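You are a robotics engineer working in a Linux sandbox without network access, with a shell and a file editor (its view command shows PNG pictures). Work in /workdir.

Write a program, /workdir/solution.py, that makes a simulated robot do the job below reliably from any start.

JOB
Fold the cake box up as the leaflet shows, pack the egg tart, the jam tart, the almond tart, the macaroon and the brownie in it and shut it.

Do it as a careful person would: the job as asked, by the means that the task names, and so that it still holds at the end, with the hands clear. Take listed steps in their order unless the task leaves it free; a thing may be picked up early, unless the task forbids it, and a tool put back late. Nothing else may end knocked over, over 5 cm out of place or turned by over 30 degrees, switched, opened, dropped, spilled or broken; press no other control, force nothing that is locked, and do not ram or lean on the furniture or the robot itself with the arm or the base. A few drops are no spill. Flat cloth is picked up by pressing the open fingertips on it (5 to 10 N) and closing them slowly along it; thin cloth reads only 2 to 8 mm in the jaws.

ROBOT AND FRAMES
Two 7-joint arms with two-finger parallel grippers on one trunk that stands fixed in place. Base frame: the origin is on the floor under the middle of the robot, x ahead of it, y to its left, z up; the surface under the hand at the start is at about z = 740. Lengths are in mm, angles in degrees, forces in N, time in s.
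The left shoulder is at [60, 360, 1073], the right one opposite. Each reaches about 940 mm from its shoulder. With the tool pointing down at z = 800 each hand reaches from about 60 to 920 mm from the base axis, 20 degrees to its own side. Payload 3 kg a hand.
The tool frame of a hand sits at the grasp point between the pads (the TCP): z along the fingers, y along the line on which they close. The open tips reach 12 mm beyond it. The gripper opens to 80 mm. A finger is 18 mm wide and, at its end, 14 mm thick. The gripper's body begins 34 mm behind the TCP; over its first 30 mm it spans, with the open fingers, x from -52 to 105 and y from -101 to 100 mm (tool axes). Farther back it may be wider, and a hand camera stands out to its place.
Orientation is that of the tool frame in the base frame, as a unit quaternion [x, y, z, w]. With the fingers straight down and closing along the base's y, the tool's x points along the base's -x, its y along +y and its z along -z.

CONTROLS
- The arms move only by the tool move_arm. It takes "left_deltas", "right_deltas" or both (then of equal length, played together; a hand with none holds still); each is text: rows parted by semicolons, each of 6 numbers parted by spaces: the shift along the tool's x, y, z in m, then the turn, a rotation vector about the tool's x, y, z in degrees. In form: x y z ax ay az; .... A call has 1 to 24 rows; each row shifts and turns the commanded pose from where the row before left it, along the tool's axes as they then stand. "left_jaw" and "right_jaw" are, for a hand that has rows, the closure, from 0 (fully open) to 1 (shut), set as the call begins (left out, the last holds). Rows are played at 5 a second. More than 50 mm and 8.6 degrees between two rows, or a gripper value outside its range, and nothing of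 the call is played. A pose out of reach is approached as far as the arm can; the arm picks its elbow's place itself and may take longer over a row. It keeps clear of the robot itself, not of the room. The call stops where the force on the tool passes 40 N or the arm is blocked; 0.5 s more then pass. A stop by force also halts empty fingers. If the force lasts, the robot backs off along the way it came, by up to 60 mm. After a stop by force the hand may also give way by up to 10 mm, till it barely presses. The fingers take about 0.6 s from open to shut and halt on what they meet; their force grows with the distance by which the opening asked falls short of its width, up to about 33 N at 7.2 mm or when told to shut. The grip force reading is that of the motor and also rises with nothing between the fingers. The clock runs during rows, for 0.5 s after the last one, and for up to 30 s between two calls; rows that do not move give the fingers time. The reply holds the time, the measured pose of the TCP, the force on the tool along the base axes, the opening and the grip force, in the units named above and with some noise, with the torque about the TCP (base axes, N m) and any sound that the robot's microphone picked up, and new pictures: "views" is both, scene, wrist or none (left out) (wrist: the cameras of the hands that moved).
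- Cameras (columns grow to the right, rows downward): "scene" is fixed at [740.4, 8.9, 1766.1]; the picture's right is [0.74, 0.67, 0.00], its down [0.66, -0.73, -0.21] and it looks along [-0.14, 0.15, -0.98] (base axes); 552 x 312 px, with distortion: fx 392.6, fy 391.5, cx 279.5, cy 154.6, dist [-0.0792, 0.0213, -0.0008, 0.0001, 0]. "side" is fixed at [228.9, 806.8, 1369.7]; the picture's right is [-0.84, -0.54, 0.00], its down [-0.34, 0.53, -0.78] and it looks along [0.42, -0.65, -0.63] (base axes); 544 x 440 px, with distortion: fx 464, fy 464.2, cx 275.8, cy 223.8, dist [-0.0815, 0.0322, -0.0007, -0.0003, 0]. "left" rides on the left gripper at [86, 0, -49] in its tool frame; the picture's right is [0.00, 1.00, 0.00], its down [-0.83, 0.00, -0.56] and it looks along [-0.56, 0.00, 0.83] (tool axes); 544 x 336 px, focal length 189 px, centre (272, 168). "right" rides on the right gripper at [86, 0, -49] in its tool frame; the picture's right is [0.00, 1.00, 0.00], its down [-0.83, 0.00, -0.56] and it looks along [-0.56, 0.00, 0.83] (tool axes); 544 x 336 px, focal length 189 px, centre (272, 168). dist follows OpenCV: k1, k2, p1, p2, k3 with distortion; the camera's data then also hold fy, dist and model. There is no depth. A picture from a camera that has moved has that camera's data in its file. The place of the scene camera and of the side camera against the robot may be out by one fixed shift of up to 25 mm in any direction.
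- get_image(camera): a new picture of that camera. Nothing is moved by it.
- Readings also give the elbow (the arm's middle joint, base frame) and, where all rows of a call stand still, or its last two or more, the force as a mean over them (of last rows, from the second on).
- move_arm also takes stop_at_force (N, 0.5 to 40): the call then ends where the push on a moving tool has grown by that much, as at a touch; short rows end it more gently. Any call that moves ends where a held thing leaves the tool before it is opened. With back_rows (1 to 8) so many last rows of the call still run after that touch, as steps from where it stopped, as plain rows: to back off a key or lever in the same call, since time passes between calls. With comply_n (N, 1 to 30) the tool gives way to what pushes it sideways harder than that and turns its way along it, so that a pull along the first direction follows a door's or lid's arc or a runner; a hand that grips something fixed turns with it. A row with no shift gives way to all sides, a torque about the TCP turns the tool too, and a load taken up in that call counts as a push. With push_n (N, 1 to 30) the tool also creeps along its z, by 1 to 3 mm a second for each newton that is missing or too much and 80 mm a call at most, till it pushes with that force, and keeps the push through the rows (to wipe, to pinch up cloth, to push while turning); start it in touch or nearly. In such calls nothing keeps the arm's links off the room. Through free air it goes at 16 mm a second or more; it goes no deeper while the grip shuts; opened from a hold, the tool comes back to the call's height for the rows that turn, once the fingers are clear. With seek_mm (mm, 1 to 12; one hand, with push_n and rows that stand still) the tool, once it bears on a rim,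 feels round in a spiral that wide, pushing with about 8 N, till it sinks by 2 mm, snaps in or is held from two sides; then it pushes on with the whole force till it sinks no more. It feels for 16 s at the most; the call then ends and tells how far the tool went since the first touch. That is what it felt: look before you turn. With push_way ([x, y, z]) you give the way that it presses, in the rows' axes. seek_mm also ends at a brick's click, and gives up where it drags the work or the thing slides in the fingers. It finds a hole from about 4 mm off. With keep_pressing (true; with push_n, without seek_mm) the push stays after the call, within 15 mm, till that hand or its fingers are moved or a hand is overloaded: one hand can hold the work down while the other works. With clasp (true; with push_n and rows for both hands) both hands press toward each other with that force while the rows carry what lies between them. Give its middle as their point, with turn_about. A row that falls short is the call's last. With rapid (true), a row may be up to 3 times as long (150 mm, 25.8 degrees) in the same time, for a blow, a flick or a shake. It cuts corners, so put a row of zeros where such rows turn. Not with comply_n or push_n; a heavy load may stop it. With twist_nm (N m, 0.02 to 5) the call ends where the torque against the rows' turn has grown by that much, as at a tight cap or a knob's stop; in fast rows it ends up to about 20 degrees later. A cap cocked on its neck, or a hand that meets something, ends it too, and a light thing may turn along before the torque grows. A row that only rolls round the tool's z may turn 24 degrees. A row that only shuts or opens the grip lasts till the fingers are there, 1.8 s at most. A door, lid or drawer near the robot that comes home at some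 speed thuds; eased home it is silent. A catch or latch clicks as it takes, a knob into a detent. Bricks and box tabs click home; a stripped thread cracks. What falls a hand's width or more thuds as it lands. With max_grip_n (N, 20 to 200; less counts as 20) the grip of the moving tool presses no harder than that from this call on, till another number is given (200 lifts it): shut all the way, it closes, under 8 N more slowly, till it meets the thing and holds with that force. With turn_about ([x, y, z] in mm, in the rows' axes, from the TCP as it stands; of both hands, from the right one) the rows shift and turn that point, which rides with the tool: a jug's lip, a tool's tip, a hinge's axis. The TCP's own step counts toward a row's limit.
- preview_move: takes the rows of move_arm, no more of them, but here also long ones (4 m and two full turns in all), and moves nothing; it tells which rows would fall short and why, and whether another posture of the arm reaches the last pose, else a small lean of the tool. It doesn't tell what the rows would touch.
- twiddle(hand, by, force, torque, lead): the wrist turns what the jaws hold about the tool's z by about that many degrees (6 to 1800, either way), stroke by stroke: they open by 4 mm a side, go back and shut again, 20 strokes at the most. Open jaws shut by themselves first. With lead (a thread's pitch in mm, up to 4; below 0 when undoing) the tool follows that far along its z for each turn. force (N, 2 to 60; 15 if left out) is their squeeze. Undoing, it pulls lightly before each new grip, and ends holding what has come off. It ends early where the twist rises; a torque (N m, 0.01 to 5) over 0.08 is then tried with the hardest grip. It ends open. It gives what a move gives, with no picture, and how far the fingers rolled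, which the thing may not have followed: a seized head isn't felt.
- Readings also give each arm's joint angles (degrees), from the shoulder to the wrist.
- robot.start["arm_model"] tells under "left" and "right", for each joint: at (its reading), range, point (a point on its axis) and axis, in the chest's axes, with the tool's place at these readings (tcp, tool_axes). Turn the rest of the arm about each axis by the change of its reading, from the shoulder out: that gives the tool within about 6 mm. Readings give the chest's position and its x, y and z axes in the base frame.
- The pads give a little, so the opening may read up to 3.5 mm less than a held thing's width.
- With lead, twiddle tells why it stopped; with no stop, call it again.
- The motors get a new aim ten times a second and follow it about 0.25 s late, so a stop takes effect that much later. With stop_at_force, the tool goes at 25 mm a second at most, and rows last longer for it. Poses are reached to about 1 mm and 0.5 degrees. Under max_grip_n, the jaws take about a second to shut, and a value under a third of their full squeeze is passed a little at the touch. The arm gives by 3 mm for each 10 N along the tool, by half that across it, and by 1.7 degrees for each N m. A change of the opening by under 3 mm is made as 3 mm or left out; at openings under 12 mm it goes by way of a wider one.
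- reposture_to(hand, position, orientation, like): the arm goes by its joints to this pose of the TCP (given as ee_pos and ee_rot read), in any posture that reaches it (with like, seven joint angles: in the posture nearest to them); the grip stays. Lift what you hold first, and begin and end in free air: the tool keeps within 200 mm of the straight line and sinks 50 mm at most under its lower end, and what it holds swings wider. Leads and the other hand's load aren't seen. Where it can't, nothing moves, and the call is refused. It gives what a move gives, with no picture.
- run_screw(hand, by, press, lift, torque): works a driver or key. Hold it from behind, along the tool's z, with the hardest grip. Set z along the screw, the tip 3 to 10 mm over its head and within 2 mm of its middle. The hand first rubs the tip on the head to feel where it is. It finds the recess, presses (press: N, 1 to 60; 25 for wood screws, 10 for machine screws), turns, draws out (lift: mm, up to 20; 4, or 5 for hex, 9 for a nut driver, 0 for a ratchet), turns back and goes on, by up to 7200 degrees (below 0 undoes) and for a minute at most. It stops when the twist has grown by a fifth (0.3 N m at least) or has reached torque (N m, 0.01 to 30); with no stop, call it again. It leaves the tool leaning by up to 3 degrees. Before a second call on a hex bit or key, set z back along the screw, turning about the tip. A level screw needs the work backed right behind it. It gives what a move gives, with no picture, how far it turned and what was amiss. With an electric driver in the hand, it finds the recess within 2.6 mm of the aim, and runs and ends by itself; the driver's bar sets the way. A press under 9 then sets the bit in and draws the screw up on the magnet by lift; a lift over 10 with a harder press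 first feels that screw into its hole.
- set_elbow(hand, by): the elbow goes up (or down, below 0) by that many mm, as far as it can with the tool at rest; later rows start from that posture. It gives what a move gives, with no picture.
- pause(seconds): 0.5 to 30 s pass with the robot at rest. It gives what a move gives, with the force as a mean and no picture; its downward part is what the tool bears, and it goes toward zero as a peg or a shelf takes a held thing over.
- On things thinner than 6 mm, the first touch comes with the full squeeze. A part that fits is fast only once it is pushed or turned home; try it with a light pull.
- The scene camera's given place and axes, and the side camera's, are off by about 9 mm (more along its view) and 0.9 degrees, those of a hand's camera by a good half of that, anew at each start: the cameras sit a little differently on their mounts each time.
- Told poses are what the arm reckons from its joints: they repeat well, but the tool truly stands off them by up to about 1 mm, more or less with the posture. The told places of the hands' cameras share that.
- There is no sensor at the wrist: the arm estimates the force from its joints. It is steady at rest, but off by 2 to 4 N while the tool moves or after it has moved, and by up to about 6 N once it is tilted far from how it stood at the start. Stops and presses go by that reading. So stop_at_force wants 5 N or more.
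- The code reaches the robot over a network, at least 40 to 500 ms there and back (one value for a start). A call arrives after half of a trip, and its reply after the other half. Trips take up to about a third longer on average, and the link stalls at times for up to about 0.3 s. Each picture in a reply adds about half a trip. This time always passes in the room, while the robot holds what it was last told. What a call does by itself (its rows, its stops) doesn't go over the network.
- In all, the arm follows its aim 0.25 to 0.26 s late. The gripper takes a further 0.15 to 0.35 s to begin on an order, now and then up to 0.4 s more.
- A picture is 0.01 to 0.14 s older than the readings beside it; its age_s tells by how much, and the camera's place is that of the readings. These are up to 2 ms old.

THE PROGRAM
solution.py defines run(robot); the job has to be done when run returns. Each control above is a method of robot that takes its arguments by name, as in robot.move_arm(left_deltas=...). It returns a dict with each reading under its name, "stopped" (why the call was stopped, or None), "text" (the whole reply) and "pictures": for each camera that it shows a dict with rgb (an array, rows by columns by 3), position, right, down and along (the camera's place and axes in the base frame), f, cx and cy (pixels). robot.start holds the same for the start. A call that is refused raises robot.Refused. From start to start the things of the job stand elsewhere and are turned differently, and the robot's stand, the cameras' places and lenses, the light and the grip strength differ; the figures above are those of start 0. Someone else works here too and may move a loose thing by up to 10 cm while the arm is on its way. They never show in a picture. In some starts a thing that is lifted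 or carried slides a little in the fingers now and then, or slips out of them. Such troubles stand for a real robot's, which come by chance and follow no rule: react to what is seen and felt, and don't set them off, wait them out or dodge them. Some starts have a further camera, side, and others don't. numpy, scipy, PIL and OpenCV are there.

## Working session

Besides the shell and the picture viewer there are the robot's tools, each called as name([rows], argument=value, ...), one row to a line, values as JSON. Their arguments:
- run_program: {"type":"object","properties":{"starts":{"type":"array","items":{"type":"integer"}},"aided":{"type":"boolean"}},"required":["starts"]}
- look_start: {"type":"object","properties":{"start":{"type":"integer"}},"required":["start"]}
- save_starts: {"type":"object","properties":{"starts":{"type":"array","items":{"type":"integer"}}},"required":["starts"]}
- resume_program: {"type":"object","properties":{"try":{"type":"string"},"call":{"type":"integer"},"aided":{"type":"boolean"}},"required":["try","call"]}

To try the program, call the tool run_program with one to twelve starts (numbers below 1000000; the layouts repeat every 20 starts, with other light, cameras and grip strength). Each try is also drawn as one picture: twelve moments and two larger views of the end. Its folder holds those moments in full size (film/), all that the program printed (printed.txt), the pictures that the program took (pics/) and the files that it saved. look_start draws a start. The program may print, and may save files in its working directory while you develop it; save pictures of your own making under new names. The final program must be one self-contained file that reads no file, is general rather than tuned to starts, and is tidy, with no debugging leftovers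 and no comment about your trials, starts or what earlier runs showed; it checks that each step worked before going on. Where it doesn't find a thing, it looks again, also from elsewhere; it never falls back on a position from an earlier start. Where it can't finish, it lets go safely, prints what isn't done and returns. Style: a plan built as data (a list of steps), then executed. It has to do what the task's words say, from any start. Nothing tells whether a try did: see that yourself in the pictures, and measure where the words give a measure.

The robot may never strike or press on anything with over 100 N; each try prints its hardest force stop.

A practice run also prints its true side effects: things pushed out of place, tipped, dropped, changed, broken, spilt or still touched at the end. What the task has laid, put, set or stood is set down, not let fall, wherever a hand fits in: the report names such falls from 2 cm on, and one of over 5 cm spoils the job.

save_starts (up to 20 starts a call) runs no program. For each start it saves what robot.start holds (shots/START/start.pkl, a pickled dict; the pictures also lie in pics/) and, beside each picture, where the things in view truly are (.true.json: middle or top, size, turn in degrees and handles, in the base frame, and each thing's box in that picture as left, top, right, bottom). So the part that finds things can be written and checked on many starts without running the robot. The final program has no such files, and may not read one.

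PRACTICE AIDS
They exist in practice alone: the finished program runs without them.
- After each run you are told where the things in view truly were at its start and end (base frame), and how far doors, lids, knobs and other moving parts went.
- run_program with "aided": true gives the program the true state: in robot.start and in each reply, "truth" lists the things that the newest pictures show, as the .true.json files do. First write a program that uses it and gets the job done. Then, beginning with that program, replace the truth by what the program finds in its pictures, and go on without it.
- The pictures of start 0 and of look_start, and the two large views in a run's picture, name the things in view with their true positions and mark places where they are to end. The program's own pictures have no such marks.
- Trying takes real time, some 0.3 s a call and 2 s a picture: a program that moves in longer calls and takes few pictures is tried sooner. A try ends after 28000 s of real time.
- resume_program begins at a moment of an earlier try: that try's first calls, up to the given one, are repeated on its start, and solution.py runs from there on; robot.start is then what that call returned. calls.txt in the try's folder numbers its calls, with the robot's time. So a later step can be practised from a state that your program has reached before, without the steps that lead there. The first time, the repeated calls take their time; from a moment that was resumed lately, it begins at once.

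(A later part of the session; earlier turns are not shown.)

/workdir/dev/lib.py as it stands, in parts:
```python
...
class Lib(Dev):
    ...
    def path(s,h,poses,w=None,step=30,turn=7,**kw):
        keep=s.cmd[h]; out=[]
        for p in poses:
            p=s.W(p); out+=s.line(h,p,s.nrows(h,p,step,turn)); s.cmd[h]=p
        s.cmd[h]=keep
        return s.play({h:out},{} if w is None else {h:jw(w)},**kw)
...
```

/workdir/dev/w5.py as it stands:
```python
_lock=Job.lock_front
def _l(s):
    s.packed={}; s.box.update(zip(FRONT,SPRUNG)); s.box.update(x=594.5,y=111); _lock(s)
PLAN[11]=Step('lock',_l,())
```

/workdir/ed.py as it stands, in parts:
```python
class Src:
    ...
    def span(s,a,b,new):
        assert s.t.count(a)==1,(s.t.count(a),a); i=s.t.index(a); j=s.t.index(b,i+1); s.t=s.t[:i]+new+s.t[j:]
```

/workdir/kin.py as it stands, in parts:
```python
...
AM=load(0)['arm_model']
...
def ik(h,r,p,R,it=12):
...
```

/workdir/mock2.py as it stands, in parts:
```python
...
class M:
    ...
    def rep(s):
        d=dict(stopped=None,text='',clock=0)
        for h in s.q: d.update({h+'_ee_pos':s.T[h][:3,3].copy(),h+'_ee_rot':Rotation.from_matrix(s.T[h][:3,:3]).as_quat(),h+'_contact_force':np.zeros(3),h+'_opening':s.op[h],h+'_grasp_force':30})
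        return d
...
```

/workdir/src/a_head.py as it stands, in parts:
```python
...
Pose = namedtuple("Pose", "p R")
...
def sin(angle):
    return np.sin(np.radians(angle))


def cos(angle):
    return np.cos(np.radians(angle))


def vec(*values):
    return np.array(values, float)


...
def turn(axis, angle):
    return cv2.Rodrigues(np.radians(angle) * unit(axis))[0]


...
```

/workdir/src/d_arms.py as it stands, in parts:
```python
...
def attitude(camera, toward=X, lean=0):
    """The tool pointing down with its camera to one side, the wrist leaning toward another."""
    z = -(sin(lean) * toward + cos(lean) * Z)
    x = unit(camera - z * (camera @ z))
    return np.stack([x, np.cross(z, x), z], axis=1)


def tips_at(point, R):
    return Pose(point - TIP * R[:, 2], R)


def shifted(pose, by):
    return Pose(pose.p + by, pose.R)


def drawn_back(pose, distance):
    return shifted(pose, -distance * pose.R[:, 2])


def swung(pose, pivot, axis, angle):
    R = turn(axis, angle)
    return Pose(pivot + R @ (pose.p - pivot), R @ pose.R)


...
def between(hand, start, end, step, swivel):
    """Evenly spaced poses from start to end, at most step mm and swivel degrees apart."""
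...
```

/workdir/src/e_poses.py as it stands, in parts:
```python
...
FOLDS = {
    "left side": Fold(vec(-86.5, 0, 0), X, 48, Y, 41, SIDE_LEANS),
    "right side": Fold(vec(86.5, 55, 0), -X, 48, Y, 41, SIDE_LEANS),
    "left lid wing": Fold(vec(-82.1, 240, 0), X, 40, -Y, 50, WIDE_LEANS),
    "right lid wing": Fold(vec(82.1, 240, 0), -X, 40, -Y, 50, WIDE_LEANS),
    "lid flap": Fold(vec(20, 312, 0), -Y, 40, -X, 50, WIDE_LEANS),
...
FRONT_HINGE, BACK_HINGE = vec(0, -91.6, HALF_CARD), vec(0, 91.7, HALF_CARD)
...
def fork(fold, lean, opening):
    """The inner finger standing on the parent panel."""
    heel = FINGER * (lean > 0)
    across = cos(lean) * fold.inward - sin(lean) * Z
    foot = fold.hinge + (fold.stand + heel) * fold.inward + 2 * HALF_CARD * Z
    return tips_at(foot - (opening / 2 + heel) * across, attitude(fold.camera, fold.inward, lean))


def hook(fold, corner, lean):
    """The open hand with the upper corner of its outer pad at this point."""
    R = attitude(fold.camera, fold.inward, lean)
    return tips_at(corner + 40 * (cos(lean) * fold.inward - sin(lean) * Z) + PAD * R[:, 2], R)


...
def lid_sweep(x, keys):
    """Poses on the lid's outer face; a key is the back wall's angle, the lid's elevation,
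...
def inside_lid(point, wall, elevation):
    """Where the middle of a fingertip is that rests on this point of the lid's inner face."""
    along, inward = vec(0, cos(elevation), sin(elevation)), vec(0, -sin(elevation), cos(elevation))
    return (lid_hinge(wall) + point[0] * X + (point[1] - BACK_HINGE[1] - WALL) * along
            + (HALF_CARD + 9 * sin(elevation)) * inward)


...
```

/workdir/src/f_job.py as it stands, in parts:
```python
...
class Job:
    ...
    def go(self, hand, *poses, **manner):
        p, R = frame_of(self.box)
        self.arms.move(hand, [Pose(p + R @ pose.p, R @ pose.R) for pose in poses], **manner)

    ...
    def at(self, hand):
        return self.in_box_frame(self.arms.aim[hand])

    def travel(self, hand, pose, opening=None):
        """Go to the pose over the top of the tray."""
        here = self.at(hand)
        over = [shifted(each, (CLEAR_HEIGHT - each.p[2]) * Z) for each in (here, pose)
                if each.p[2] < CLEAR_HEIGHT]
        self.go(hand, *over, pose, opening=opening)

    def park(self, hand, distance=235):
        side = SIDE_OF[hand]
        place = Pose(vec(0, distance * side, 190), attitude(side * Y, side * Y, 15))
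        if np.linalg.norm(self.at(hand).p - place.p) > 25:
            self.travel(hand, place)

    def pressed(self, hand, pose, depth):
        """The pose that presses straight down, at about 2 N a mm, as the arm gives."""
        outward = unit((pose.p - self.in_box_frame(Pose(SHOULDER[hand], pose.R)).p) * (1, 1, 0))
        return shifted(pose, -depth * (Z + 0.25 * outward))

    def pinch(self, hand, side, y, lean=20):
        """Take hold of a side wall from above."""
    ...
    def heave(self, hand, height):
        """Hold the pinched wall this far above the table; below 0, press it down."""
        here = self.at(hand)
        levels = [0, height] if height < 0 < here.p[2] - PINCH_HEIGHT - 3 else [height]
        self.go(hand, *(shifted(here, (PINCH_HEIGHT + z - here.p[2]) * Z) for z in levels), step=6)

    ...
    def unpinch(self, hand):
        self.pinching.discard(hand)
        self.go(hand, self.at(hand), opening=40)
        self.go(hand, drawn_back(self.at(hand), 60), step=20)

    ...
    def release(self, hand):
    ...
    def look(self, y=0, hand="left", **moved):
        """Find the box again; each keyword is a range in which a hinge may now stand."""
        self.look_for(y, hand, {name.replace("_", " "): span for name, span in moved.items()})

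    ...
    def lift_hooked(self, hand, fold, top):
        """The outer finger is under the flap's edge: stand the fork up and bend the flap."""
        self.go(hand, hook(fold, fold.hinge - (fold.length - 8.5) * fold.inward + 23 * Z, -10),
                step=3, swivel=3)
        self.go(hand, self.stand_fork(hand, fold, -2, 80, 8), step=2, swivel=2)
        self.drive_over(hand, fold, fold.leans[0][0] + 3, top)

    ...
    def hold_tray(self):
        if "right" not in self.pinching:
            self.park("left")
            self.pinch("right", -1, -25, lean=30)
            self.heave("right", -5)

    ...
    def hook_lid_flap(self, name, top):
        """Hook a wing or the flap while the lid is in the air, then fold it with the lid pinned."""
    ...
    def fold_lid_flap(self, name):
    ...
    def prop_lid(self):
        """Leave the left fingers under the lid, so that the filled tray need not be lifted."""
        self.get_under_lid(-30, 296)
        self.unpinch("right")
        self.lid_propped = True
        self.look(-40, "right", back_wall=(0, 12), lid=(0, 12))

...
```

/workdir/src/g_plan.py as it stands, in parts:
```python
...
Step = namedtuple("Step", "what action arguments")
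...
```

```bash
cd /workdir && ls runs | grep -E "^0(37|38|39|40)"; tail -45 runs/039*/printed.txt | cut -c1-260
```

```text
037_start10
038_start10
039_start10
040_start10
held w0g31 w60g0 | [603.0, 109.0, 741.0] 0.0 0 WT=81 IW=98 FW=90 FL=101 LID=6 LW=96 LS=90 RW=96 RS=89 |  e[-0.4  0.1  0.3][-0.   0.1 -0.1] l[-30.1 304.2  17.3] F[ 1.4 -0.5 -2. ] e[1.2 0.4 6.6][-0.1 -0.1  0.1] r[-20.2 -86.1  66. ] F[-2.9  0.2 20.4]
(22, 35, 152, 55) w0g31 w60g0 | [603.0, 109.0, 741.0] 0.0 0 WT=82 FL=101 IW=98 FW=90 LID=12 LW=96 LS=90 RW=96 RS=89 |  e[-0.6 -0.4  0.5][-0.   0.3  0. ] l[-30.6 276.3 105.6] F[ 1.  -0.8 -2.3] e[1.3 0.5 6.6][-0.1 -0.1  0.1] r[-20.1 -86.   66. ] F[-2.7  0.5 20.7
(48, 68, 148, 62) w0g30 w60g1 | [603.0, 109.0, 742.0] 0.0 0 WT=82 IW=97 FW=90 FL=101 LID=22 LW=96 LS=90 RW=96 RS=89 |  e[ 0.1 -0.2  0.6][-0.1  0.3  0.3] l[-29.9 197.6 177.6] F[ 2.6 -0.3 -1.7] e[1.3 0.5 6.6][-0.1 -0.1  0.1] r[-20.1 -86.   66. ] F[-2.6  0.7 20.4
(64, 89, 135, 70) w0g31 w60g0 | [603.0, 109.0, 742.0] 0.0 0 WT=82 IW=97 FW=90 FL=101 LID=25 LW=96 LS=90 RW=96 RS=89 |  e[0.7 0.2 0.3][ 0.3  0.2 -0. ] l[-29.3 131.5 184. ] F[ 2.   0.3 -0.8] e[1.3 0.5 6.6][-0.1 -0.1  0.1] r[-20.1 -86.   66. ] F[-2.5  1.2 19.9]
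(80, 108, 120, 68) w0g30 w60g0 | [603.0, 109.0, 742.0] 0.0 0 WT=82 IW=97 FW=90 LID=26 FL=101 LW=96 LS=90 RW=96 RS=89 |  e[ 0.5 -0.1 -0.1][-0.3  0.5 -0.1] l[-29.5  76.2 168. ] F[ 3.4 -0.1 -0.4] e[1.4 0.5 6.6][-0.1 -0.1  0.1] r[-20. -86.  66.] F[-2.6  0.9 20.3]
(90, 125, 110, 58) w0g31 w60g0 | [603.0, 109.0, 742.0] 0.0 0 WT=82 LID=34 IW=97 FW=90 LW=96 FL=101 LS=90 RW=96 LB=90 |  e[0.3 0.2 1. ][ 0.2 -0.  -0.2] l[-29.7  40.8 148.2] F[3.4 0.2 0. ] e[1.4 0.4 6.6][-0.1 -0.1  0.1] r[-20.  -86.1  66. ] F[-2.4  1.3 19.7]
(90, 140, 110, 50) w0g31 w60g0 | [603.0, 109.0, 741.0] 0.0 0 WT=83 LID=47 IW=96 FW=90 LW=96 FL=101 LS=90 RW=96 LB=90 |  e[0.3 1.7 2.2][0.2 0.2 0.2] l[-29.7  20.4 132.6] F[2.3 2.9 2. ] e[1.4 0.4 6.5][-0.1 -0.1  0.1] r[-20.  -86.1  65.9] F[-2.3  1.  19.7]
(90, 158, 110, 45) w0g31 w60g0 | [603.0, 109.0, 741.0] 0.0 0 WT=86 LID=60 IW=93 FW=89 LW=96 FL=145 LS=90 RW=96 LB=90 BW=90 |  e[ 0.5  5.5 10.1][-0.   0.1  0.1] l[-29.5   5.7 114.1] F[-7.4 11.7 25.2] e[1.5 0.1 6.3][ 0.4 -0.1  0.1] r[-19.9 -86.4  65.7] F[-1.4  0
released w0g30 | [603.0, 108.0, 741.0] 0.0 0 LID=67 LW=96 FL=101 LS=90 WT=88 RW=96 LB=90 IW=92 BW=90 FW=89 |  e[ 0.  -0.   0.4][-0.1  0.1 -0.1] l[-30.    0.2 104.4] F[ 2.  -0.6 -0.1]
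== 158 clock 721.6
(90, 167, 110, 40) w0g30 | [603.0, 107.0, 741.0] 0.0 0 LID=76 LW=96 FL=101 LS=90 WT=88 FW=89 LB=90 RW=96 BW=90 RS=89 |  e[ 0.3 -0.   0.4][ 0.1  0.5 -0.1] l[-29.7  -6.4  89.4] F[ 1.3 -1.  -0.8]
(90, 173, 110, 40) w0g31 | [603.0, 107.0, 741.0] 0.0 0 LID=82 LW=96 LS=90 FL=100 WT=88 FW=89 LB=90 BW=90 RW=96 RS=89 |  e[0.2 0.6 0.6][ 0.1  0.5 -0.1] l[-29.8  -8.3  79.2] F[ 1.8 -2.1  0.5]
(90, 178, 110, 40) w0g30 | [603.0, 106.0, 741.0] 0.0 0 LID=87 LW=96 LS=90 FL=100 WT=88 FW=89 LB=90 BW=90 RW=96 RS=89 |  e[ 0.4 -0.4  0.6][-0.   0.3 -0. ] l[-29.6 -10.5  70.3] F[ 2.6 -1.1 -0.2]
(90, 180, 110, 40) w0g30 | [603.0, 106.0, 741.0] 0.0 0 LID=90 LW=96 LS=90 FL=100 WT=88 FW=89 LB=90 BW=90 RW=96 RS=89 |  e[0.4 0.1 0.1][-0.   0.5 -0.1] l[-29.6 -10.4  66.2] F[ 1.8 -1.3  0.9]
pressed w0g31 | [603.0, 106.0, 741.0] 0.0 0 LID=92 LW=96 LS=90 FL=100 WT=88 FW=89 LB=90 BW=90 RW=96 RS=89 |  e[0.2 0.1 0.5][-0.   0.5 -0.1] l[-29.8 -10.4  62.6] F[ 1.  -1.2  0.5]
off w0g30 | [602.0, 105.0, 741.0] 0.0 0 LID=84 LW=96 LS=90 FL=100 WT=88 FW=89 LB=90 BW=90 RW=96 RS=89 |  e[-0.1 -0.1 -0.2][ 0.1  0.5 -0.1] l[-30.1 -10.6  75.9] F[ 1.6 -0.2 -1.8]
off w0g31 | [603.0, 98.0, 741.0] 1.0 0 LID=77 LW=96 FL=100 LS=90 WT=88 IW=92 LB=89 RW=96 BW=86 FW=89 |  e[0.7 0.3 0.2][ 0.1  0.4 -0.1] l[-29.3 -10.2  96.3] F[ 2.3  0.  -1.3]
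```

```bash
cd /workdir && cat ed.py && python3 - <<'E'
from ed import Src
with Src('f') as s:
    s.span('    def hold_tray(self):','        self.go("left", *lid_sweep(-50, [','''    def hold_tray(self):
        if "right" not in self.pinching:
            self.park("left")
            self.pinch("right", -1, -25)
            self.heave("right", -5)

    def raise_back(self):
        """Lift the tray, set it down with the lid on the left fingers, and sweep the lid up."""
        if self.box["back wall"] > 20:
            return
        self.hold_tray()
        entry = tips_at(vec(-50, 341, 9), attitude(-Y, Y, 50))
        self.travel("left", drawn_back(entry, 55), opening=0)
        self.heave("right", 44)
        self.go("left", entry, step=9)
        self.heave("right", -6)
''')
    s.span('    def hook_lid_flap(self, name, top):','    def fold_lid_flap(self, name):','''    def hook_lid_flap(self, name, top):
        """Hook a wing or the flap while the lid is in the air, then fold it with the lid pinned."""
        fold = FOLDS[name]
        under = hook(fold, fold.hinge - (fold.length - 8) * fold.inward + 22 * Z, -25)
        way, foot = [shifted(under, -22 * fold.inward)], fold.hinge + 26 * fold.inward
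        wall, elevation = self.box["back wall"], self.box["back wall"] + self.box["lid"]
        lying = inside_lid(foot, wall, elevation)[2] < 42
        if not lying:
            low = np.degrees(np.arcsin(35 / (foot - BACK_HINGE)[1]))
            way = [shifted(way[0], inside_lid(foot, *stage) - inside_lid(foot, low, low))
                   for stage in np.linspace((wall + 9, elevation + 17), (low, low), 11)]
        self.travel("left", shifted(way[0], 60 * Z), opening=80)
        if lying:
            self.heave("right", 38)
        self.go("left", *way, step=12)
        self.go("left", under, step=5)
        if lying:
            self.heave("right", -5)
        self.lift_hooked("left", fold, top)

''')
    s.span('    def prop_lid(self):','    # ------------------------------------------------------------ the pastries','''    def inspect_tray(self):
        """Let go of the tray and find it with the camera that will guide the packing."""
        self.park("left")
        self.release("right")
        self.look(-40, "right", back_wall=(0, 12), lid=(0, 12))

''')
    s.span('    def shut(self):','        self.go("right", shifted(pin, 5 * Z), step=4)','''    def prop_lid(self, x):
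        """Tip the tray about its front edge and set it down with the lid on the left fingers."""
        self.pinch("right", -1, -25, lean=8)
        grip, entry = self.at("right"), tips_at(vec(x, 290, 42), attitude(-Y, Y, 70))
        self.travel("left", drawn_back(entry, 60), opening=0)
        self.go("right", swung(grip, vec(0, -93, 0), X, 10.5), step=3, swivel=2)
        self.go("left", entry, step=9)
        self.go("right", grip, step=3, swivel=2)
        self.unpinch("right")

    def shut(self):
        """Swing the lid over, push its flap in behind the front wall and press it home."""
        x = -30
        self.prop_lid(x)
        pin = tips_at(vec(-20, -88.5, 51.5) + 9 * vec(0, cos(35), sin(35)), attitude(-Y, -Y, 35))
        self.travel("right", shifted(pin, 8 * Z), opening=60)
        self.go("right", self.pressed("right", pin, 6), step=3)
        self.go("left", *lid_sweep(x, [(14, 14, 155, 70), (25, 38, 152, 66), (48, 68, 148, 64),
                                       (64, 89, 135, 70), (80, 108, 120, 68), (90, 128, 110, 57)]))
''')
    s.rep("        self.lid_propped = False\n\n    # ---","\n    # ---")
    s.rep("        self.lid_propped = False\n","")
with Src('g') as s:
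    s.rep('("lid flap", "left lid wing", "right lid wing")','("left lid wing", "right lid wing", "lid flap")')
    s.rep('Step("prop the lid on the left fingers", Job.prop_lid, ()),','Step("look into the open box", Job.inspect_tray, ()),')
E
grep -n "lid_propped\|get_under_lid" src/*.py; sed -n 1,40p mock2.py
```

```text
class Src:
    def __init__(s,n): import glob; s.p=glob.glob(f'/workdir/src/{n}_*.py')[0]; s.t=open(s.p).read()
    def __enter__(s): return s
    def __exit__(s,e,*a):
        if e is None: open(s.p,'w').write(s.t)
    def rep(s,a,b,n=1):
        assert s.t.count(a)==n or (n==0 and a in s.t),(s.t.count(a),a); s.t=s.t.replace(a,b)
    def span(s,a,b,new):
        assert s.t.count(a)==1,(s.t.count(a),a); i=s.t.index(a); j=s.t.index(b,i+1); s.t=s.t[:i]+new+s.t[j:]
"""dry run of the final-style program with ideal vision: python3 mock2.py layouts..."""
import sys,glob,numpy as np
import kin
from tools import load,truth
exec(''.join(open(f).read() for f in sorted(glob.glob('/workdir/src/[a-g]_*.py'))))
EDGE=dict(zip(range(20),[391,441,341,391,441,391,391,494,391,494,494,494,341,341,391,391,441,391,494,391]))
class M:
    class Refused(Exception): pass
    def __init__(s,st):
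        s.q={h:np.array(st[h+'_joint angles'],float) for h in('left','right')}; s.T={h:kin.frames(h,s.q[h])[-1] for h in s.q}; s.op={'left':80,'right':80}
        s.n=0; s.t=0; s.start=s.rep(); s.bad={}; s.step=''
    def rep(s):
        d=dict(stopped=None,text='',clock=0)
        for h in s.q: d.update({h+'_ee_pos':s.T[h][:3,3].copy(),h+'_ee_rot':Rotation.from_matrix(s.T[h][:3,:3]).as_quat(),h+'_contact_force':np.zeros(3),h+'_opening':s.op[h],h+'_grasp_force':30})
        return d
    def move_arm(s,**k):
        s.n+=1; h='left' if 'left_deltas' in k else 'right'; r=np.array([[float(v) for v in r.split()] for r in k[h+'_deltas'].split(';')]); s.t+=len(r)*.2+.85
        if h+'_jaw' in k: s.op[h]=80*(1-k[h+'_jaw'])
        worst=(999,); err=0; lim=(99,0); fl=(99,''); o='left' if h=='right' else 'right'; Co=None
        for i in range(len(r)):
            assert np.linalg.norm(r[i,:3])<=.05 and np.linalg.norm(r[i,3:])<=8.6,r[i]
            D=np.eye(4); D[:3,3]=r[i,:3]*1000; D[:3,:3]=Rotation.from_rotvec(r[i,3:],degrees=True).as_matrix(); s.T[h]=s.T[h]@D
            s.q[h],e,a=kin.ik(h,s.q[h],s.T[h][:3,3],s.T[h][:3,:3]); 
            if max(e,a)>1.5:
                best=min((kin.reach(h,s.T[h][:3,3],s.T[h][:3,:3],np.array(kin.AM[h]['at'])+np.array([-.5*d,0,d,0,0,0,t]),8) for d in(0,-40,40) for t in(0,60)),key=lambda r:max(r[1:]))
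                if max(best[1:])<max(e,a): s.bad.setdefault((s.step,h[0],'reposture',''),''); s.q[h],e,a=best
            err=max(err,e,a); m=np.minimum(s.q[h]-kin.LO,kin.HI-s.q[h]); lim=min(lim,(round(m.min()),m.argmin()+1))
            if i%5==4 or i==len(r)-1 and len(r)>2:
                C=kin.cloud(h,s.q[h],s.op[h]); fl=min(fl,kin.floor(C))
                if np.linalg.norm(s.T[h][:3,3]-s.T[o][:3,3])<450: Co=Co or kin.cloud(o,s.q[o],s.op[o]); worst=min(worst,kin.clearance(C,Co))
        f=sys._getframe(1); lines=[]
        while f: 
            if f.f_code.co_filename=='<string>' and f.f_code.co_name not in('move','go','travel'): lines.append(f'{f.f_code.co_name}:{f.f_lineno}')
            f=f.f_back
        for bad,txt in((worst[0]<25,f'clear{worst}'),(err>1.5,f'err{err:.0f}'),(lim[0]<3,f'lim{lim[0]}j{lim[1]}'),(fl[0]<6,f'floor{fl}')):
            if bad: s.bad.setdefault((s.step,h[0],lines[0],txt[:3]),txt)
        return s.rep()
def dry(n):
    st=load(n); T=truth(n); m=M(st); job=Job(m); b=T['cake box']; G=globals()
    feet={k:vec(*T[k]['centre'][:2],BOARD) for k in PASTRIES}
```

```bash
cd /workdir && sed -n 40,80p mock2.py; (for n in 10 11 12 2 3 5; do python3 mock2.py $n > tmp/m$n.txt 2>&1 & done; wait; for n in 10 11 12 2 3 5; do cat tmp/m$n.txt | cut -c1-170; done)
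```

```text
    feet={k:vec(*T[k]['centre'][:2],BOARD) for k in PASTRIES}
    Arms.view=lambda s,h:type('V',(),dict(tool=s.measured(h)))
    Job.find_blank=lambda s:s.box.update(x=b['centre'][0],y=b['centre'][1],yaw=b['yaw'])
    G['fit']=G['search_place']=lambda *a,**k:None; G['agreement']=lambda *a,**k:0 if 'up the front' in getattr(m,'full','') and a[0]['front wall']==0 else 1; G['slots_open']=lambda *a:'lock' not in m.full; G['find_table_edge']=lambda *a:EDGE[n]
    G['find_pastry']=lambda st,v,name,*a:{**st,**dict(zip('xyz',job.pastries.get(name,feet[name]))),'yaw':T[name]['yaw']}
    G['find_pastries']=lambda st,v,names,*a:{k:find_pastry(st,v,k) for k in names}
    Job.spot=lambda s,name,*a:find_pastry(s.box,0,name); Job.held=lambda s,name:vec(0,0,-22)
    def sv(box,views,shape,ranges,*a):
        for h in ranges:
            if h in BENDS: box[h]=76 if 'side' in h and 'upright' not in m.full else BENDS[h].wanted
            elif h=='front wall': box[h]=90 if 'lock' in m.full else 52
            elif h=='inner wall': box[h]=98 if box['wall top']>80 else 20
    G['search_values']=sv
    for s in PLAN:
        m.step=s.what[:22]; m.full=s.what; t=m.t; s.action(job,*s.arguments)
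        if len(sys.argv)==2: print(s.what,round(m.t-t))
    print('layout',n,'edge',EDGE[n],'pmax',job.board_side,m.n,'calls',round(m.t),'s')
    agg={}
    for k,v in m.bad.items():
        if k[3] not in('flo','lim'): agg.setdefault(k[0],[]).append(f'{k[1]} {k[2]} {v}'.replace("'","").replace(', ',','))
    for k,v in agg.items(): print('   ',k,'|','; '.join(v[:4]))
for a in sys.argv[1:]: dry(int(a))
find the blank, the table's edge and the pastries 31
fold up the left side 56
fold up the right side 67
slide the blank back onto the table 21
set the left side upright 31
set the right side upright 31
fold in the left front ear 28
fold in the right front ear 28
fold in the right back ear 31
fold in the left back ear 31
fold up the front wall 56
Traceback (most recent call last):
  File "/workdir/mock2.py", line 61, in <module>
    for a in sys.argv[1:]: dry(int(a))
                           ~~~^^^^^^^^
  File "/workdir/mock2.py", line 54, in dry
    m.step=s.what[:22]; m.full=s.what; t=m.t; s.action(job,*s.arguments)
                                              ~~~~~~~~^^^^^^^^^^^^^^^^^^
  File "<string>", line 1133, in lock_front
Trouble: the tabs are not in their slots
find the blank, the table's edge and the pastries 31
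fold up the left side 57
fold up the right side 67
slide the blank back onto the table 22
set the left side upright 31
set the right side upright 31
fold in the left front ear 28
fold in the right front ear 28
fold in the right back ear 31
fold in the left back ear 31
fold up the front wall 59
Traceback (most recent call last):
  File "/workdir/mock2.py", line 61, in <module>
    for a in sys.argv[1:]: dry(int(a))
                           ~~~^^^^^^^^
  File "/workdir/mock2.py", line 54, in dry
    m.step=s.what[:22]; m.full=s.what; t=m.t; s.action(job,*s.arguments)
                                              ~~~~~~~~^^^^^^^^^^^^^^^^^^
  File "<string>", line 1133, in lock_front
Trouble: the tabs are not in their slots
find the blank, the table's edge and the pastries 32
fold up the left side 61
fold up the right side 67
slide the blank back onto the table 22
set the left side upright 31
set the right side upright 31
fold in the left front ear 28
fold in the right front ear 28
fold in the right back ear 31
fold in the left back ear 31
fold up the front wall 59
Traceback (most recent call last):
  File "/workdir/mock2.py", line 61, in <module>
    for a in sys.argv[1:]: dry(int(a))
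                           ~~~^^^^^^^^
  File "/workdir/mock2.py", line 54, in dry
    m.step=s.what[:22]; m.full=s.what; t=m.t; s.action(job,*s.arguments)
                                              ~~~~~~~~^^^^^^^^^^^^^^^^^^
  File "<string>", line 1133, in lock_front
Trouble: the tabs are not in their slots
find the blank, the table's edge and the pastries 31
fold up the left side 59
fold up the right side 68
slide the blank back onto the table 22
set the left side upright 31
set the right side upright 31
fold in the left front ear 28
fold in the right front ear 28
fold in the right back ear 31
fold in the left back ear 31
fold up the front wall 59
Traceback (most recent call last):
  File "/workdir/mock2.py", line 61, in <module>
    for a in sys.argv[1:]: dry(int(a))
                           ~~~^^^^^^^^
  File "/workdir/mock2.py", line 54, in dry
    m.step=s.what[:22]; m.full=s.what; t=m.t; s.action(job,*s.arguments)
                                              ~~~~~~~~^^^^^^^^^^^^^^^^^^
  File "<string>", line 1133, in lock_front
Trouble: the tabs are not in their slots
find the blank, the table's edge and the pastries 31
fold up the left side 57
fold up the right side 67
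slide the blank back onto the table 22
set the left side upright 31
set the right side upright 31
fold in the left front ear 28
fold in the right front ear 28
fold in the right back ear 31
fold in the left back ear 31
fold up the front wall 58
Traceback (most recent call last):
  File "/workdir/mock2.py", line 61, in <module>
    for a in sys.argv[1:]: dry(int(a))
                           ~~~^^^^^^^^
  File "/workdir/mock2.py", line 54, in dry
    m.step=s.what[:22]; m.full=s.what; t=m.t; s.action(job,*s.arguments)
                                              ~~~~~~~~^^^^^^^^^^^^^^^^^^
  File "<string>", line 1133, in lock_front
Trouble: the tabs are not in their slots
find the blank, the table's edge and the pastries 31
fold up the left side 61
fold up the right side 68
slide the blank back onto the table 21
set the left side upright 31
set the right side upright 31
fold in the left front ear 28
fold in the right front ear 28
fold in the right back ear 31
fold in the left back ear 31
fold up the front wall 59
Traceback (most recent call last):
  File "/workdir/mock2.py", line 61, in <module>
    for a in sys.argv[1:]: dry(int(a))
                           ~~~^^^^^^^^
  File "/workdir/mock2.py", line 54, in dry
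    m.step=s.what[:22]; m.full=s.what; t=m.t; s.action(job,*s.arguments)
                                              ~~~~~~~~^^^^^^^^^^^^^^^^^^
  File "<string>", line 1133, in lock_front
Trouble: the tabs are not in their slots
```

```bash
cd /workdir && python3 - <<'E'
t=open('mock2.py').read()
t=t.replace("job=Job(m); b=","job=Job(m); job.arms.clicks=2; b=").replace("if len(sys.argv)==2: print","if 0: print")
open('mock2.py','w').write(t)
E
(for n in 10 11 12 2 3 5; do python3 mock2.py $n > tmp/m$n.txt 2>&1 & done; wait; for n in 10 11 12 2 3 5; do tail -8 tmp/m$n.txt | cut -c1-230; done)
```

```text
layout 10 edge 494 pmax -188.0 415 calls 833 s
    fold the left lid wing | l hook_lid_flap:1175 clear(21,cam,l5); l reposture 
layout 11 edge 494 pmax 12.0 416 calls 831 s
layout 12 edge 341 pmax -14.0 417 calls 836 s
    fold up the right side | l reposture 
    fold up the front wall | r raise_front:1074 clear(15,l5,l6)
    fold the left lid wing | l reposture 
layout 2 edge 341 pmax -38.0 417 calls 832 s
    fold up the right side | l reposture 
    fold up the front wall | r raise_front:1074 clear(18,l5,l6)
    fold the left lid wing | l hook_lid_flap:1175 clear(20,cam,l5); l reposture ; l hook_lid_flap:1178 clear(20,l5,l5)
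layout 3 edge 391 pmax -88.0 415 calls 830 s
    fold up the right side | l reposture 
    fold the left lid wing | l hook_lid_flap:1175 clear(17,cam,l5); l reposture 
layout 5 edge 391 pmax 12.0 417 calls 834 s
    fold up the right side | l reposture 
    fold up the front wall | r raise_front:1074 clear(24,l5,l6)
```

```bash
cd /workdir && cp dev/w5.py dev/w7.py && echo "WATCH=('shut',); WATCHCAM=('scene',)" >> dev/w7.py && ./build from=053_start10:11 exp=w5 >/dev/null && ./build from=053_start10:11 exp=w7
```

```text
resume 053_start10 call 243
```

resume_program(try="053_start10", call=243, aided=true)

```text
start 10: the program ran to its end; ended at 657 s after 54 calls; force stops 0; side effects: none; picture: runs/058_start10/film.png
truly, at the start (base frame, mm): cake box middle [660.0, 58.0, 741.0], turned 0.0 degrees; egg tart middle [615.0, -188.0, 761.0], turned -90.0 degrees; cake box inside top [660.0, 60.0, 743.0], turned 0.0 degrees; jam tart middle [615.0, -272.0, 761.0], turned -86.0 degrees; almond tart middle [700.0, -188.0, 761.0], turned -82.0 degrees; macaroon middle [700.0, -272.0, 762.0], turned -78.0 degrees; brownie middle [785.0, -230.0, 761.0], turned -74.0 degrees; brown pastry board middle [700.0, -230.0, 745.0], turned -90.0 degrees; cake box back wall middle [661.0, 174.0, 741.0], turned to -0.0 degrees (shut 90.0, open 0.0); cake box left back ear middle [551.0, 175.0, 741.0], turned to 0.0 degrees (shut 90.0, open 0.0); cake box lid middle [662.0, 285.0, 741.0], turned to 0.0 degrees (shut 90.0, open 0.0); cake box right back ear middle [772.0, 173.0, 741.0], turned to 0.0 degrees (shut 90.0, open 0.0); cake box left lid wing middle [561.0, 289.0, 741.0], turned to 0.0 degrees (shut 90.0, open 0.0); red napkin middle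 [668.0, -627.0, 768.0], its own corners [[647.0, -597.0, 741.0], [666.0, -751.0, 741.0], [764.0, -563.0, 767.0], [682.0, -478.0, 749.0]], 21% lying open; cake box left side middle [550.0, 59.0, 741.0], turned to 0.0 degrees (shut 90.0, open 0.0); cake box right lid wing middle [763.0, 287.0, 741.0], turned to 0.0 degrees (shut 90.0, open 0.0)
truly, at the end (base frame, mm): cake box middle [597.0, 113.0, 741.0], turned 1.0 degrees; egg tart middle [615.0, -188.0, 761.0], turned -90.0 degrees; cake box inside top [597.0, 115.0, 743.0], turned 1.0 degrees; jam tart middle [615.0, -272.0, 761.0], turned -86.0 degrees; almond tart middle [700.0, -188.0, 761.0], turned -82.0 degrees; macaroon middle [700.0, -272.0, 762.0], turned -78.0 degrees; brownie middle [785.0, -230.0, 761.0], turned -74.0 degrees; cake box left lid wing middle [493.0, 335.0, 780.0], turned to 0.0 degrees (shut 90.0, open 0.0); cake box lid middle [593.0, 334.0, 780.0], turned to -2.5 degrees (shut 90.0, open 0.0); cake box lid flap middle [592.0, 436.0, 808.0], turned to 1.3 degrees (shut 90.0, open 0.0); cake box left back ear middle [536.0, 200.0, 765.0], turned to 90.5 degrees (shut 90.0, open 0.0); cake box back wall middle [595.0, 228.0, 749.0], turned to 18.0 degrees (shut 90.0, open 0.0); cake box wall top middle [598.0, 25.0, 790.0], turned to 81.3 degrees (shut 90.0, open 0.0); cake box right lid wing middle [694.0, 339.0, 780.0], turned to 0.1 degrees (shut 90.0, open 0.0); cake box front wall middle [598.0, 21.0, 766.0], turned to 89.5 degrees (shut 90.0, open 0.0); cake box inner wall middle [598.0, 28.0, 767.0], turned to 97.7 degrees (shut 90.0, open 0.0)
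truly, parts that move: cake box back wall turns from 90 (shut) to 0 (open) degrees: -0 at the start, -1.9 to 83.4 on the way, 18 at the end; cake box left back ear turns from 90 (shut) to 0 (open) degrees: 0 at the start, 0 to 90.6 on the way, 90.5 at the end; cake box lid turns from 90 (shut) to 0 (open) degrees: 0 at the start, -2.9 to 13.9 on the way, -2.5 at the end; cake box right back ear turns from 90 (shut) to 0 (open) degrees: 0 at the start, 0 to 88.7 on the way, 88.7 at the end; cake box left lid wing turns from 90 (shut) to 0 (open) degrees: 0 at the start, 0 to 0 on the way, 0 at the end; cake box left side turns from 90 (shut) to 0 (open) degrees: 0 at the start, 0 to 90.4 on the way, 90.4 at the end; cake box right lid wing turns from 90 (shut) to 0 (open) degrees: 0 at the start, 0 to 0.1 on the way, 0.1 at the end; cake box inner wall turns from 90 (shut) to 0 (open) degrees: 14.3 at the start, 14.3 to 104.4 on the way, 97.7 at the end
Could not fold the left lid wing: the left arm stopped: out of reach
FAILED at step 13 call 297
```

```bash
cd /workdir; awk '/STEP 12/{p=1} p' runs/058_start10/log.txt | cut -c1-260 | tail -32
```

```text
STEP 12 call 269 t580 fold up the back wall
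  270 t584 l travel:714<park:720<hold_tray:1139 n13 p[ -0.6 235.  190.1] F[-1.2 -1.4 -1.5] o40/0 q[  24   11  -26  129   28   46 -111] 
  271 t587 r travel:714<pinch:731<hold_tray:1140 n8 p[-86.9 -40.5  85.8] F[0.4 1.7 0.1] o54/0 q[-13  50  52 117 -48  26 -23] 
  272 t589 r pinch:732<hold_tray:1140<raise_back:1147 n4 p[-86.6 -25.8  43.4] F[-1.2  0.3  0.4] o54/0 q[ -6  55  47 112 -51  23 -21] 
  273 t591 r pinch:734<hold_tray:1140<raise_back:1147 n4 p[-86.6 -26.   43.5] F[-1.1  0.1  0.5] o3/44 q[ -6  55  46 112 -51  23 -21] 
  274 t592 r heave:740<hold_tray:1141<raise_back:1147 n1 p[-86.3 -25.9  43.4] F[-4.  -2.6 11.8] o3/44 q[ -6  55  46 112 -51  23 -21] 
  275 t598 l travel:714<raise_back:1149 n24 p[-44.3 375.6 124.7] F[ 1.9 -1.6 -0.4] o0/34 q[ 11  31 -41 119  59  80   5] 
  276 t600 l travel:714<raise_back:1149 n5 p[-49.9 392.8  53.7] F[ 2.2 -1.  -0.3] o0/34 q[  5  44 -38 114  66  84  18] 
  277 t602 r heave:740<raise_back:1150 n9 p[-87.2 -25.9  88. ] F[ 1.1  1.7 -0.5] o3/44 q[-11  51  52 115 -48  27 -22] 
  278 t604 l raise_back:1151 n7 p[-49.1 350.9  17.8] F[ 2.1  0.3 -0.5] o0/34 q[  8  46 -35 116  71  80  16] 
  279 t607 r heave:740<raise_back:1152 n9 p[-86.8 -25.1  43.1] F[-1.8 -1.2 11.7] o3/44 q[ -6  55  47 112 -51  23 -21] 
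  280 t613 l raise_back:1153 n24 p[-49.6 210.  203.2] F[ 3.5 -0.  -1.7] o0/34 q[ 19  16 -35 130  69  84  33] 
  281 t618 l raise_back:1153 n24 p[-49.5 115.9  72. ] F[ 1.9  1.1 -1.2] o0/34 q[ 28  32 -28 129  86  72  25] 
  282 t624 l raise_back:1153 n24 p[-49.9 192.6 196.1] F[ 1.9 -1.7 -1.3] o0/34 q[ 18  20 -34 130  74  89  31] 
  283 t628 l raise_back:1153 n15 p[-49.6 345.5 151.2] F[ 3.6 -1.8 -0.1] o0/34 q[  8  32 -40 118  64  94  24] 
  284 t629 l raise_back:1158 n4 p[-49.8 345.8 261. ] F[ 2.3 -0.3 -1.4] o0/34 q[ 13  18 -45 119  57  96  35] 
  285 t633 l travel:714<picture:774<look_for:788 n16 p[-44.  209.4 259.8] F[-0.1  0.2  0. ] o0/34 q[ 32  -5 -27 135  -3  50   8] 
  286 t633 pic left picture:775<look_for:788<look:781
LOOK est [596.9, 112.8] 1.1 BW=31 FW=86 IW=98 LB=93 LF=90 LS=92 LID=-1 RB=89 RF=91 RS=89 WT=82 agree 0.68 cpu 0.6
     tru [597.0, 113.0, 742.0] 1.0 tilt0 BW=30 FW=90 IW=98 LB=90 LF=90 LS=90 FL=1 RS=89 WT=81
STEP 13 call 286 t633 fold the left lid wing
  287 t639 l travel:714<hook_lid_flap:1175<bend:1188 n14 p[-97.3 196.  165.1] F[ 0.4 -1.2  0.4] o79/0 q[-55  -5  59 162 -22  -5 118] 
  288 t642 l hook_lid_flap:1178<bend:1188<fold_lid_flap:1193 n15 p[-97.7 239.2  33.7] F[ 0.2 -1.1  0. ] o79/0 q[-152  -32  150  156  -24  -32  120] 
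  289 t644 l hook_lid_flap:1179<bend:1188<fold_lid_flap:1193 n5 p[-75.5 239.1  33.7] F[-0.  -1.2  0.2] o79/0 q[-156  -32  153  152  -25  -29  120] 
  290 t646 l lift_hooked:900<hook_lid_flap:1182<bend:1188 n5 p[-75.5 238.2  30.2] F[-0.5 -1.6  0.8] o79/0 q[-162  -28  159  151  -28  -19  120]  left hand out of reach, approached as far as the arm can: row 3 (row 3: joint 1, 7 at its end (1 is at the shoulder
  291 t647 r heave:740<release:764<let_go:760 n1 p[-86.4 -26.   42.9] F[-0.7 -0.1 14. ] o3/44 q[ -6  55  46 112 -51  23 -21] 
  292 t649 r unpinch:751<release:765<let_go:760 n1 p[-86.3 -25.9  42.9] F[ 1.8  1.3 -1.4] o40/0 q[ -6  55  46 112 -51  23 -21] 
  293 t650 r unpinch:752<release:765<let_go:760 n3 p[-87.5 -47.5  92. ] F[ 0.2  2.4 -0.7] o40/0 q[-14  49  53 118 -47  26 -24] 
  294 t652 r travel:714<park:720<let_go:760 n8 p[  -0.3 -235.2  186. ] F[ 1.6  0.9 -0.5] o40/0 q[-45  41  69 120 -36  44 -48] 
  295 t654 l release:768<let_go:760 n1 p[-75.3 238.1  30. ] F[ 0.5 -2.3 -0.3] o79/0 q[-162  -28  159  151  -28  -19  120] 
  296 t656 l release:769<let_go:760 n6 p[-98.5 237.7  95.6] F[ 0.3 -2.1  0.2] o79/0 q[-160  -12  156  159  -29  -10  118] 
  297 t657 l travel:714<park:720<let_go:760 n24 p[-92.4 236.6 121.3] F[-0.1 -1.5 -0.5] o79/0 q[-164   -6  164  159  -11   -3   89]  left hand out of reach, approached as far as the arm can: row 4 (row 4: joint 1, 3 at its end (1 is at the shoulder); short by 6
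```

```bash
cd /workdir && cat kin.py | head -60; python3 -c "
import kin; print(kin.LO,kin.HI)"; grep -n "hook_lid_flap\|lift_hooked" runs/056_start10/log.txt | head -8 | cut -c1-200
```

```text
import numpy as np
from scipy.spatial.transform import Rotation as Rot
from scipy.spatial import cKDTree
from tools import load
AM=load(0)['arm_model']
DH=[(0,333,0),(0,0,-90),(0,316,90),(82.5,0,90),(-82.5,384,-90),(0,0,90),(88,0,90)]
def toq(h,r):
    r=np.array(r,float); s=-1 if h=='left' else 1
    return np.radians([s*r[0],r[1],s*r[2],-r[3],s*r[4],180-r[5],s*r[6]+45])
def frames(h,r):
    T=np.eye(4); T[:3,3]=[60,360 if h=='left' else -360,740]; out=[]
    for (a,d,al),q in zip(DH,toq(h,r)):
        ca,sa,c,s=np.cos(np.radians(al)),np.sin(np.radians(al)),np.cos(q),np.sin(q)
        T=T@np.array([[c,-s,0,a],[s*ca,c*ca,-sa,-d*sa],[s*sa,c*sa,ca,d*ca],[0,0,0,1]]); out.append(T)
    c,s=np.cos(np.radians(135)),np.sin(np.radians(135))
    out.append(T@np.array([[c,-s,0,0],[s,c,0,0],[0,0,1,207],[0,0,0,1]])); return out
LO,HI=np.array(AM['left']['range']).T
def ik(h,r,p,R,it=12):
    r=np.array(r,float); s=-1 if h=='left' else 1; sg=np.array([s,1,s,-1,s,-1,s])
    for _it in range(it):
        F=frames(h,r); T=F[-1]
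        e=np.r_[(p-T[:3,3])/300,Rot.from_matrix(R@T[:3,:3].T).as_rotvec()]
        if np.abs(e).max()<3e-4: break
        J=np.array([np.r_[np.cross(f[:3,2],T[:3,3]-f[:3,3])/300,f[:3,2]]*g for f,g in zip(F,sg)]).T
        free=np.ones(7)
        for _ in range(3):
            Jf=J*free; d=np.degrees(Jf.T@np.linalg.solve(Jf@Jf.T+1e-3*np.eye(6),e))
            bad=((r+d<LO)|(r+d>HI))&(free>0)
            if not bad.any(): break
            free[bad]=0
        if _it==0:
            N=np.eye(7)-np.linalg.pinv(J)@J; u=(2*r-LO-HI)/(HI-LO); d=d+np.clip(N@(-40*u**7-np.array([0,0,.08,0,0,0,0])*r),-3,3)
        r=np.clip(r+d*min(1,10/max(np.abs(d).max(),1e-9)),LO,HI)
    T=frames(h,r)[-1]
    return r,np.linalg.norm(p-T[:3,3]),np.degrees(Rot.from_matrix(R@T[:3,:3].T).magnitude())
def boxpts(lo,hi,st=9):
    g=[np.linspace(a,b,max(2,int(np.ceil((b-a)/st))+1)) for a,b in zip(lo,hi)]
    P=np.stack(np.meshgrid(*g),-1).reshape(-1,3); m=((P==np.array(lo,float))|(P==np.array(hi,float))).any(1); return P[m]
def cyl(a,b,r0,r1=None,st=12,cap=True):
    a,b=np.array(a,float),np.array(b,float); r1=r1 or r0; L=np.linalg.norm(b-a); z=(b-a)/L
    x=np.cross(z,[.3,.5,.81]); x/=np.linalg.norm(x); y=np.cross(z,x); P=[]
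    def ring(c,r): t=np.linspace(0,2*np.pi,max(4,int(6.28*r/st)),endpoint=False); P.append(c+r*(np.outer(np.cos(t),x)+np.outer(np.sin(t),y)))
    for u in np.linspace(0,1,int(L/st)+2): ring(a+(b-a)*u,r0+(r1-r0)*u)
    for c,r in ((a,r0),(b,r1)):
        for q in np.arange(1,r,st): ring(c,q)
    return np.vstack(P)
PARTS={'l2':(1,cyl((0,0,-60),(0,0,130),60)),'l3':(2,np.vstack([cyl((0,0,-316),(0,0,-60),60),cyl((82,-55,0),(82,110,0),58)])),
 'l4':(3,np.vstack([cyl((0,0,-55),(0,0,110),58),cyl((-82,30,0),(-82,124,0),56)])),
 'l5':(4,np.vstack([cyl((0,0,-264),(0,0,-200),56),cyl((0,10,-200),(0,85,-60),52,38),cyl((0,40,0),(0,125,0),50)])),
 'l6':(5,np.vstack([cyl((0,0,-44),(0,0,56),48),cyl((88,-51,0),(88,82,0),45),cyl((0,10,0),(88,20,0),48)])),
 'l7':(7,np.vstack([cyl((0,0,-155),(0,0,-100),45),boxpts((-30,0,-148),(30,88,-105))])),
 'hand':(7,np.vstack([boxpts((-21,-102,-60),(21,102,-34)),boxpts((-32,-102,-100),(32,102,-60))])),
 'cam':(7,np.vstack([boxpts((68,-16,-66),(105,16,-32)),cyl((30,0,-100),(86,0,-49),9)]))}
def cloud(h,r,op=0):
    F=frames(h,r); C={n:P@F[k][:3,:3].T+F[k][:3,3] for n,(k,P) in PARTS.items()}
    f=np.vstack([boxpts((-9,op/2,-6),(9,op/2+14,12.2),5),boxpts((-10.5,op/2+4,-34),(10.5,op/2+26,-18),7)]); f=np.vstack([f,f*[1,-1,1]])
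    C['fing']=f@F[7][:3,:3].T+F[7][:3,3]; return C
def clearance(A,B):
    na=sum([[n]*len(p) for n,p in A.items()],[]); nb=sum([[n]*len(p) for n,p in B.items()],[])
    d,j=cKDTree(np.vstack(list(B.values()))).query(np.vstack(list(A.values())),distance_upper_bound=120); i=d.argmin()
[-164.  -99. -164.    6. -164.  -33. -209.] [164.  99. 164. 174. 164. 179. 119.]
51:  287 t641 l travel:715<hook_lid_flap:1183<bend:1196 n14 p[-91.8 190.4 157.5] F[ 0.2 -1.   1.2] o80/0 q[-77 -19  99 153  72  10  47] 
52:  288 t645 l hook_lid_flap:1186<bend:1196<fold_lid_flap:1201 n13 p[-90.9 235.5  33.9] F[ 0.3 -2.7  0.3] o80/0 q[-108  -43  127  142  119   24    6] 
53:  289 t646 l hook_lid_flap:1187<bend:1196<fold_lid_flap:1201 n3 p[-76.5 235.8  33.6] F[ 0.2 -1.3 -0.9] o80/0 q[-110  -44  127  140  117   24    9] 
54:  290 t648 l lift_hooked:902<hook_lid_flap:1190<bend:1196 n4 p[-72.3 239.1  23.4] F[-0.6 -4.7 -0.5] o80/0 q[-115  -44  129  138   91   27   29] 
55:  291 t650 l lift_hooked:904<hook_lid_flap:1190<bend:1196 n9 p[-72.6 240.   12.3] F[ 2.1 -1.2 16.8] o80/1 q[-116  -46  129  136   79   33   39] 
56:  292 t652 l drive_over:892<lift_hooked:905<hook_lid_flap:1190 n1 p[-70.4 240.1  15.1] F[-2.4 -0.8 16.8] o77/5 q[-116  -47  127  135   73   37   44] 
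57:  293 t653 l drive_over:892<lift_hooked:905<hook_lid_flap:1190 n1 p[-69.3 240.1  17.1] F[-2.  -1.4 16.3] o76/0 q[-116  -48  126  134   69   41   47] 
58:  294 t654 l drive_over:892<lift_hooked:905<hook_lid_flap:1190 n1 p[-67.7 240.1  18.2] F[-2.3 -2.5 15.4] o74/3 q[-116  -48  125  133   67   43   48] 
```

```bash
cd /workdir && grep -n "hook_lid_flap\|lift_hooked\|drive_over:894" runs/056_start10/log.txt | sed -n 7,16p | cut -c1-200 | sed 's/<[a-z_:0-9<]*//'; cat > tmp/ik1.py <<'E'
import sys,glob,numpy as np
sys.path.insert(0,'.')
import kin
exec(''.join(open(f).read() for f in sorted(glob.glob('/workdir/src/[a-e]_*.py'))))
np.set_printoptions(precision=0,suppress=True,linewidth=200)
def trace(bx,by,yaw,fold,lean=-25):
    p,R=vec(bx,by,740),turn(Z,yaw)
    under=hook(fold, fold.hinge-(fold.length-8)*fold.inward+22*Z,lean)
    be=shifted(under,-22*fold.inward)
    way=[Pose(vec(-45,210,200),attitude(-X)),shifted(be,80*Z),be,under,fork(fold,-2,80),fork(fold,24,40)]
    way=[Pose(p+R@w.p,R@w.R) for w in way]
    q=np.array(kin.AM['left']['at'],float); q,_,_=kin.ik('left',q,*way[0],it=60); out=[]
    for a,b in zip(way,way[1:]):
        worst=0
        for w in between('left',a,b,10,3): q,e,an=kin.ik('left',q,*w); worst=max(worst,e,an)
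        out.append(f'{q} e{worst:.0f}')
    print((bx,by,yaw),*out[1::1][:1],out[3],out[4])
f=FOLDS['left lid wing']
for b in ((511,135,0),(511,135,-20),(561,182,0),(596,110,0),(594,182,-5)):
    trace(*b,f._replace(camera=Y))
    trace(*b,f._replace(camera=Y),-16)
E
python3 tmp/ik1.py
```

```text
57:  293 t653 l drive_over:892 n1 p[-69.3 240.1  17.1] F[-2.  -1.4 16.3] o76/0 q[-116  -48  126  134   69   41   47] 
58:  294 t654 l drive_over:892 n1 p[-67.7 240.1  18.2] F[-2.3 -2.5 15.4] o74/3 q[-116  -48  125  133   67   43   48] 
59:  295 t656 l drive_over:892 n1 p[-66.5 240.1  20.4] F[-1.1 -3.4 13.6] o73/0 q[-117  -49  124  131   63   47   51] 
60:  296 t657 l drive_over:892 n1 p[-64.4 240.   21.5] F[-1.3 -1.6 11.9] o70/2 q[-117  -50  124  130   61   49   52] 
61:  297 t658 l drive_over:892 n1 p[-63.1 240.1  23.8] F[-3.  -1.7 14.9] o70/0 q[-118  -50  123  128   58   54   54] 
62:  298 t660 l drive_over:892 n1 p[-61.2 240.3  24.4] F[-1.6 -3.8 16. ] o67/0 q[-119  -51  123  127   57   55   54] 
63:  299 t661 l drive_over:892 n1 p[-58.1 240.3  25.8] F[-2.6 -1.6 16.4] o62/0 q[-120  -52  123  124   54   59   56] 
64:  300 t663 l drive_over:892 n1 p[-55.6 240.2  26.7] F[-3.3 -3.9 16.4] o59/0 q[-121  -53  123  122   53   61   57] 
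65:  301 t664 l drive_over:892 n1 p[-53.4 240.4  27.1] F[-3.6 -0.6 17.9] o56/0 q[-122  -53  123  121   52   64   58] 
66:  302 t666 l drive_over:892 n1 p[-50.5 240.2  27.6] F[-1.9 -1.  18. ] o51/0 q[-123  -54  124  119   50   66   59] 
(511, 135, 0) [-148.  -25.  141.  168.  -28.  -33.  -64.] e16 [-145.  -43.  131.  135. -107.  -33.   17.] e3 [-141.  -46.  132.  130. -126.  -33.   38.] e54
(511, 135, 0) [  5.  22. -10. 167. -11. -26. -83.] e0 [ -7.  21.   1. 157. -15.   0. -81.] e0 [-12.  25.  10. 136.  -7.  44. -86.] e0
(511, 135, -20) [  61.   39.  -55.  144.  118.   36. -205.] e0 [  67.   56.  -60.  134.   84.   46. -167.] e0 [  56.   55.  -56.  117.   43.   62. -137.] e0
(511, 135, -20) [ -32.   29.   34.  147.   55.  -12. -169.] e0 [  15.   28.  -13.  140.   33.   12. -138.] e0 [  26.   36.  -25.  120.    9.   51. -115.] e0
(561, 182, 0) [  64.   40.  -57.  149.  129.   30. -195.] e0 [  63.   51.  -58.  140.   85.   41. -154.] e0 [  50.   51.  -55.  123.   45.   62. -127.] e0
(561, 182, 0) [ -41.   30.   40.  154.   50.  -22. -149.] e0 [  15.   26.  -15.  145.   42.   10. -130.] e0 [  21.   33.  -27.  125.   16.   50. -108.] e0
(596, 110, 0) [ 18.  29. -19. 156. -15. -30. -72.] e0 [ -9.  27.   7. 142. -18.  10. -75.] e0 [-11.  34.  12. 119.  -8.  53. -83.] e0
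(596, 110, 0) [  6.  25.  -7. 154. -12. -15. -78.] e0 [ -6.  27.   5. 142. -13.   9. -79.] e0 [ -7.  33.   8. 119.  -6.  52. -85.] e0
(594, 182, -5) [ -47.   36.   41.  150.   31.  -27. -143.] e0 [   9.   30.  -12.  137.   28.   14. -124.] e0 [  13.   38.  -20.  114.   10.   55. -107.] e0
(594, 182, -5) [ -24.   27.   18.  149.   22.  -11. -126.] e0 [   3.   29.   -8.  138.   19.   13. -118.] e0 [   8.   37.  -15.  114.    6.   54. -104.] e0
```

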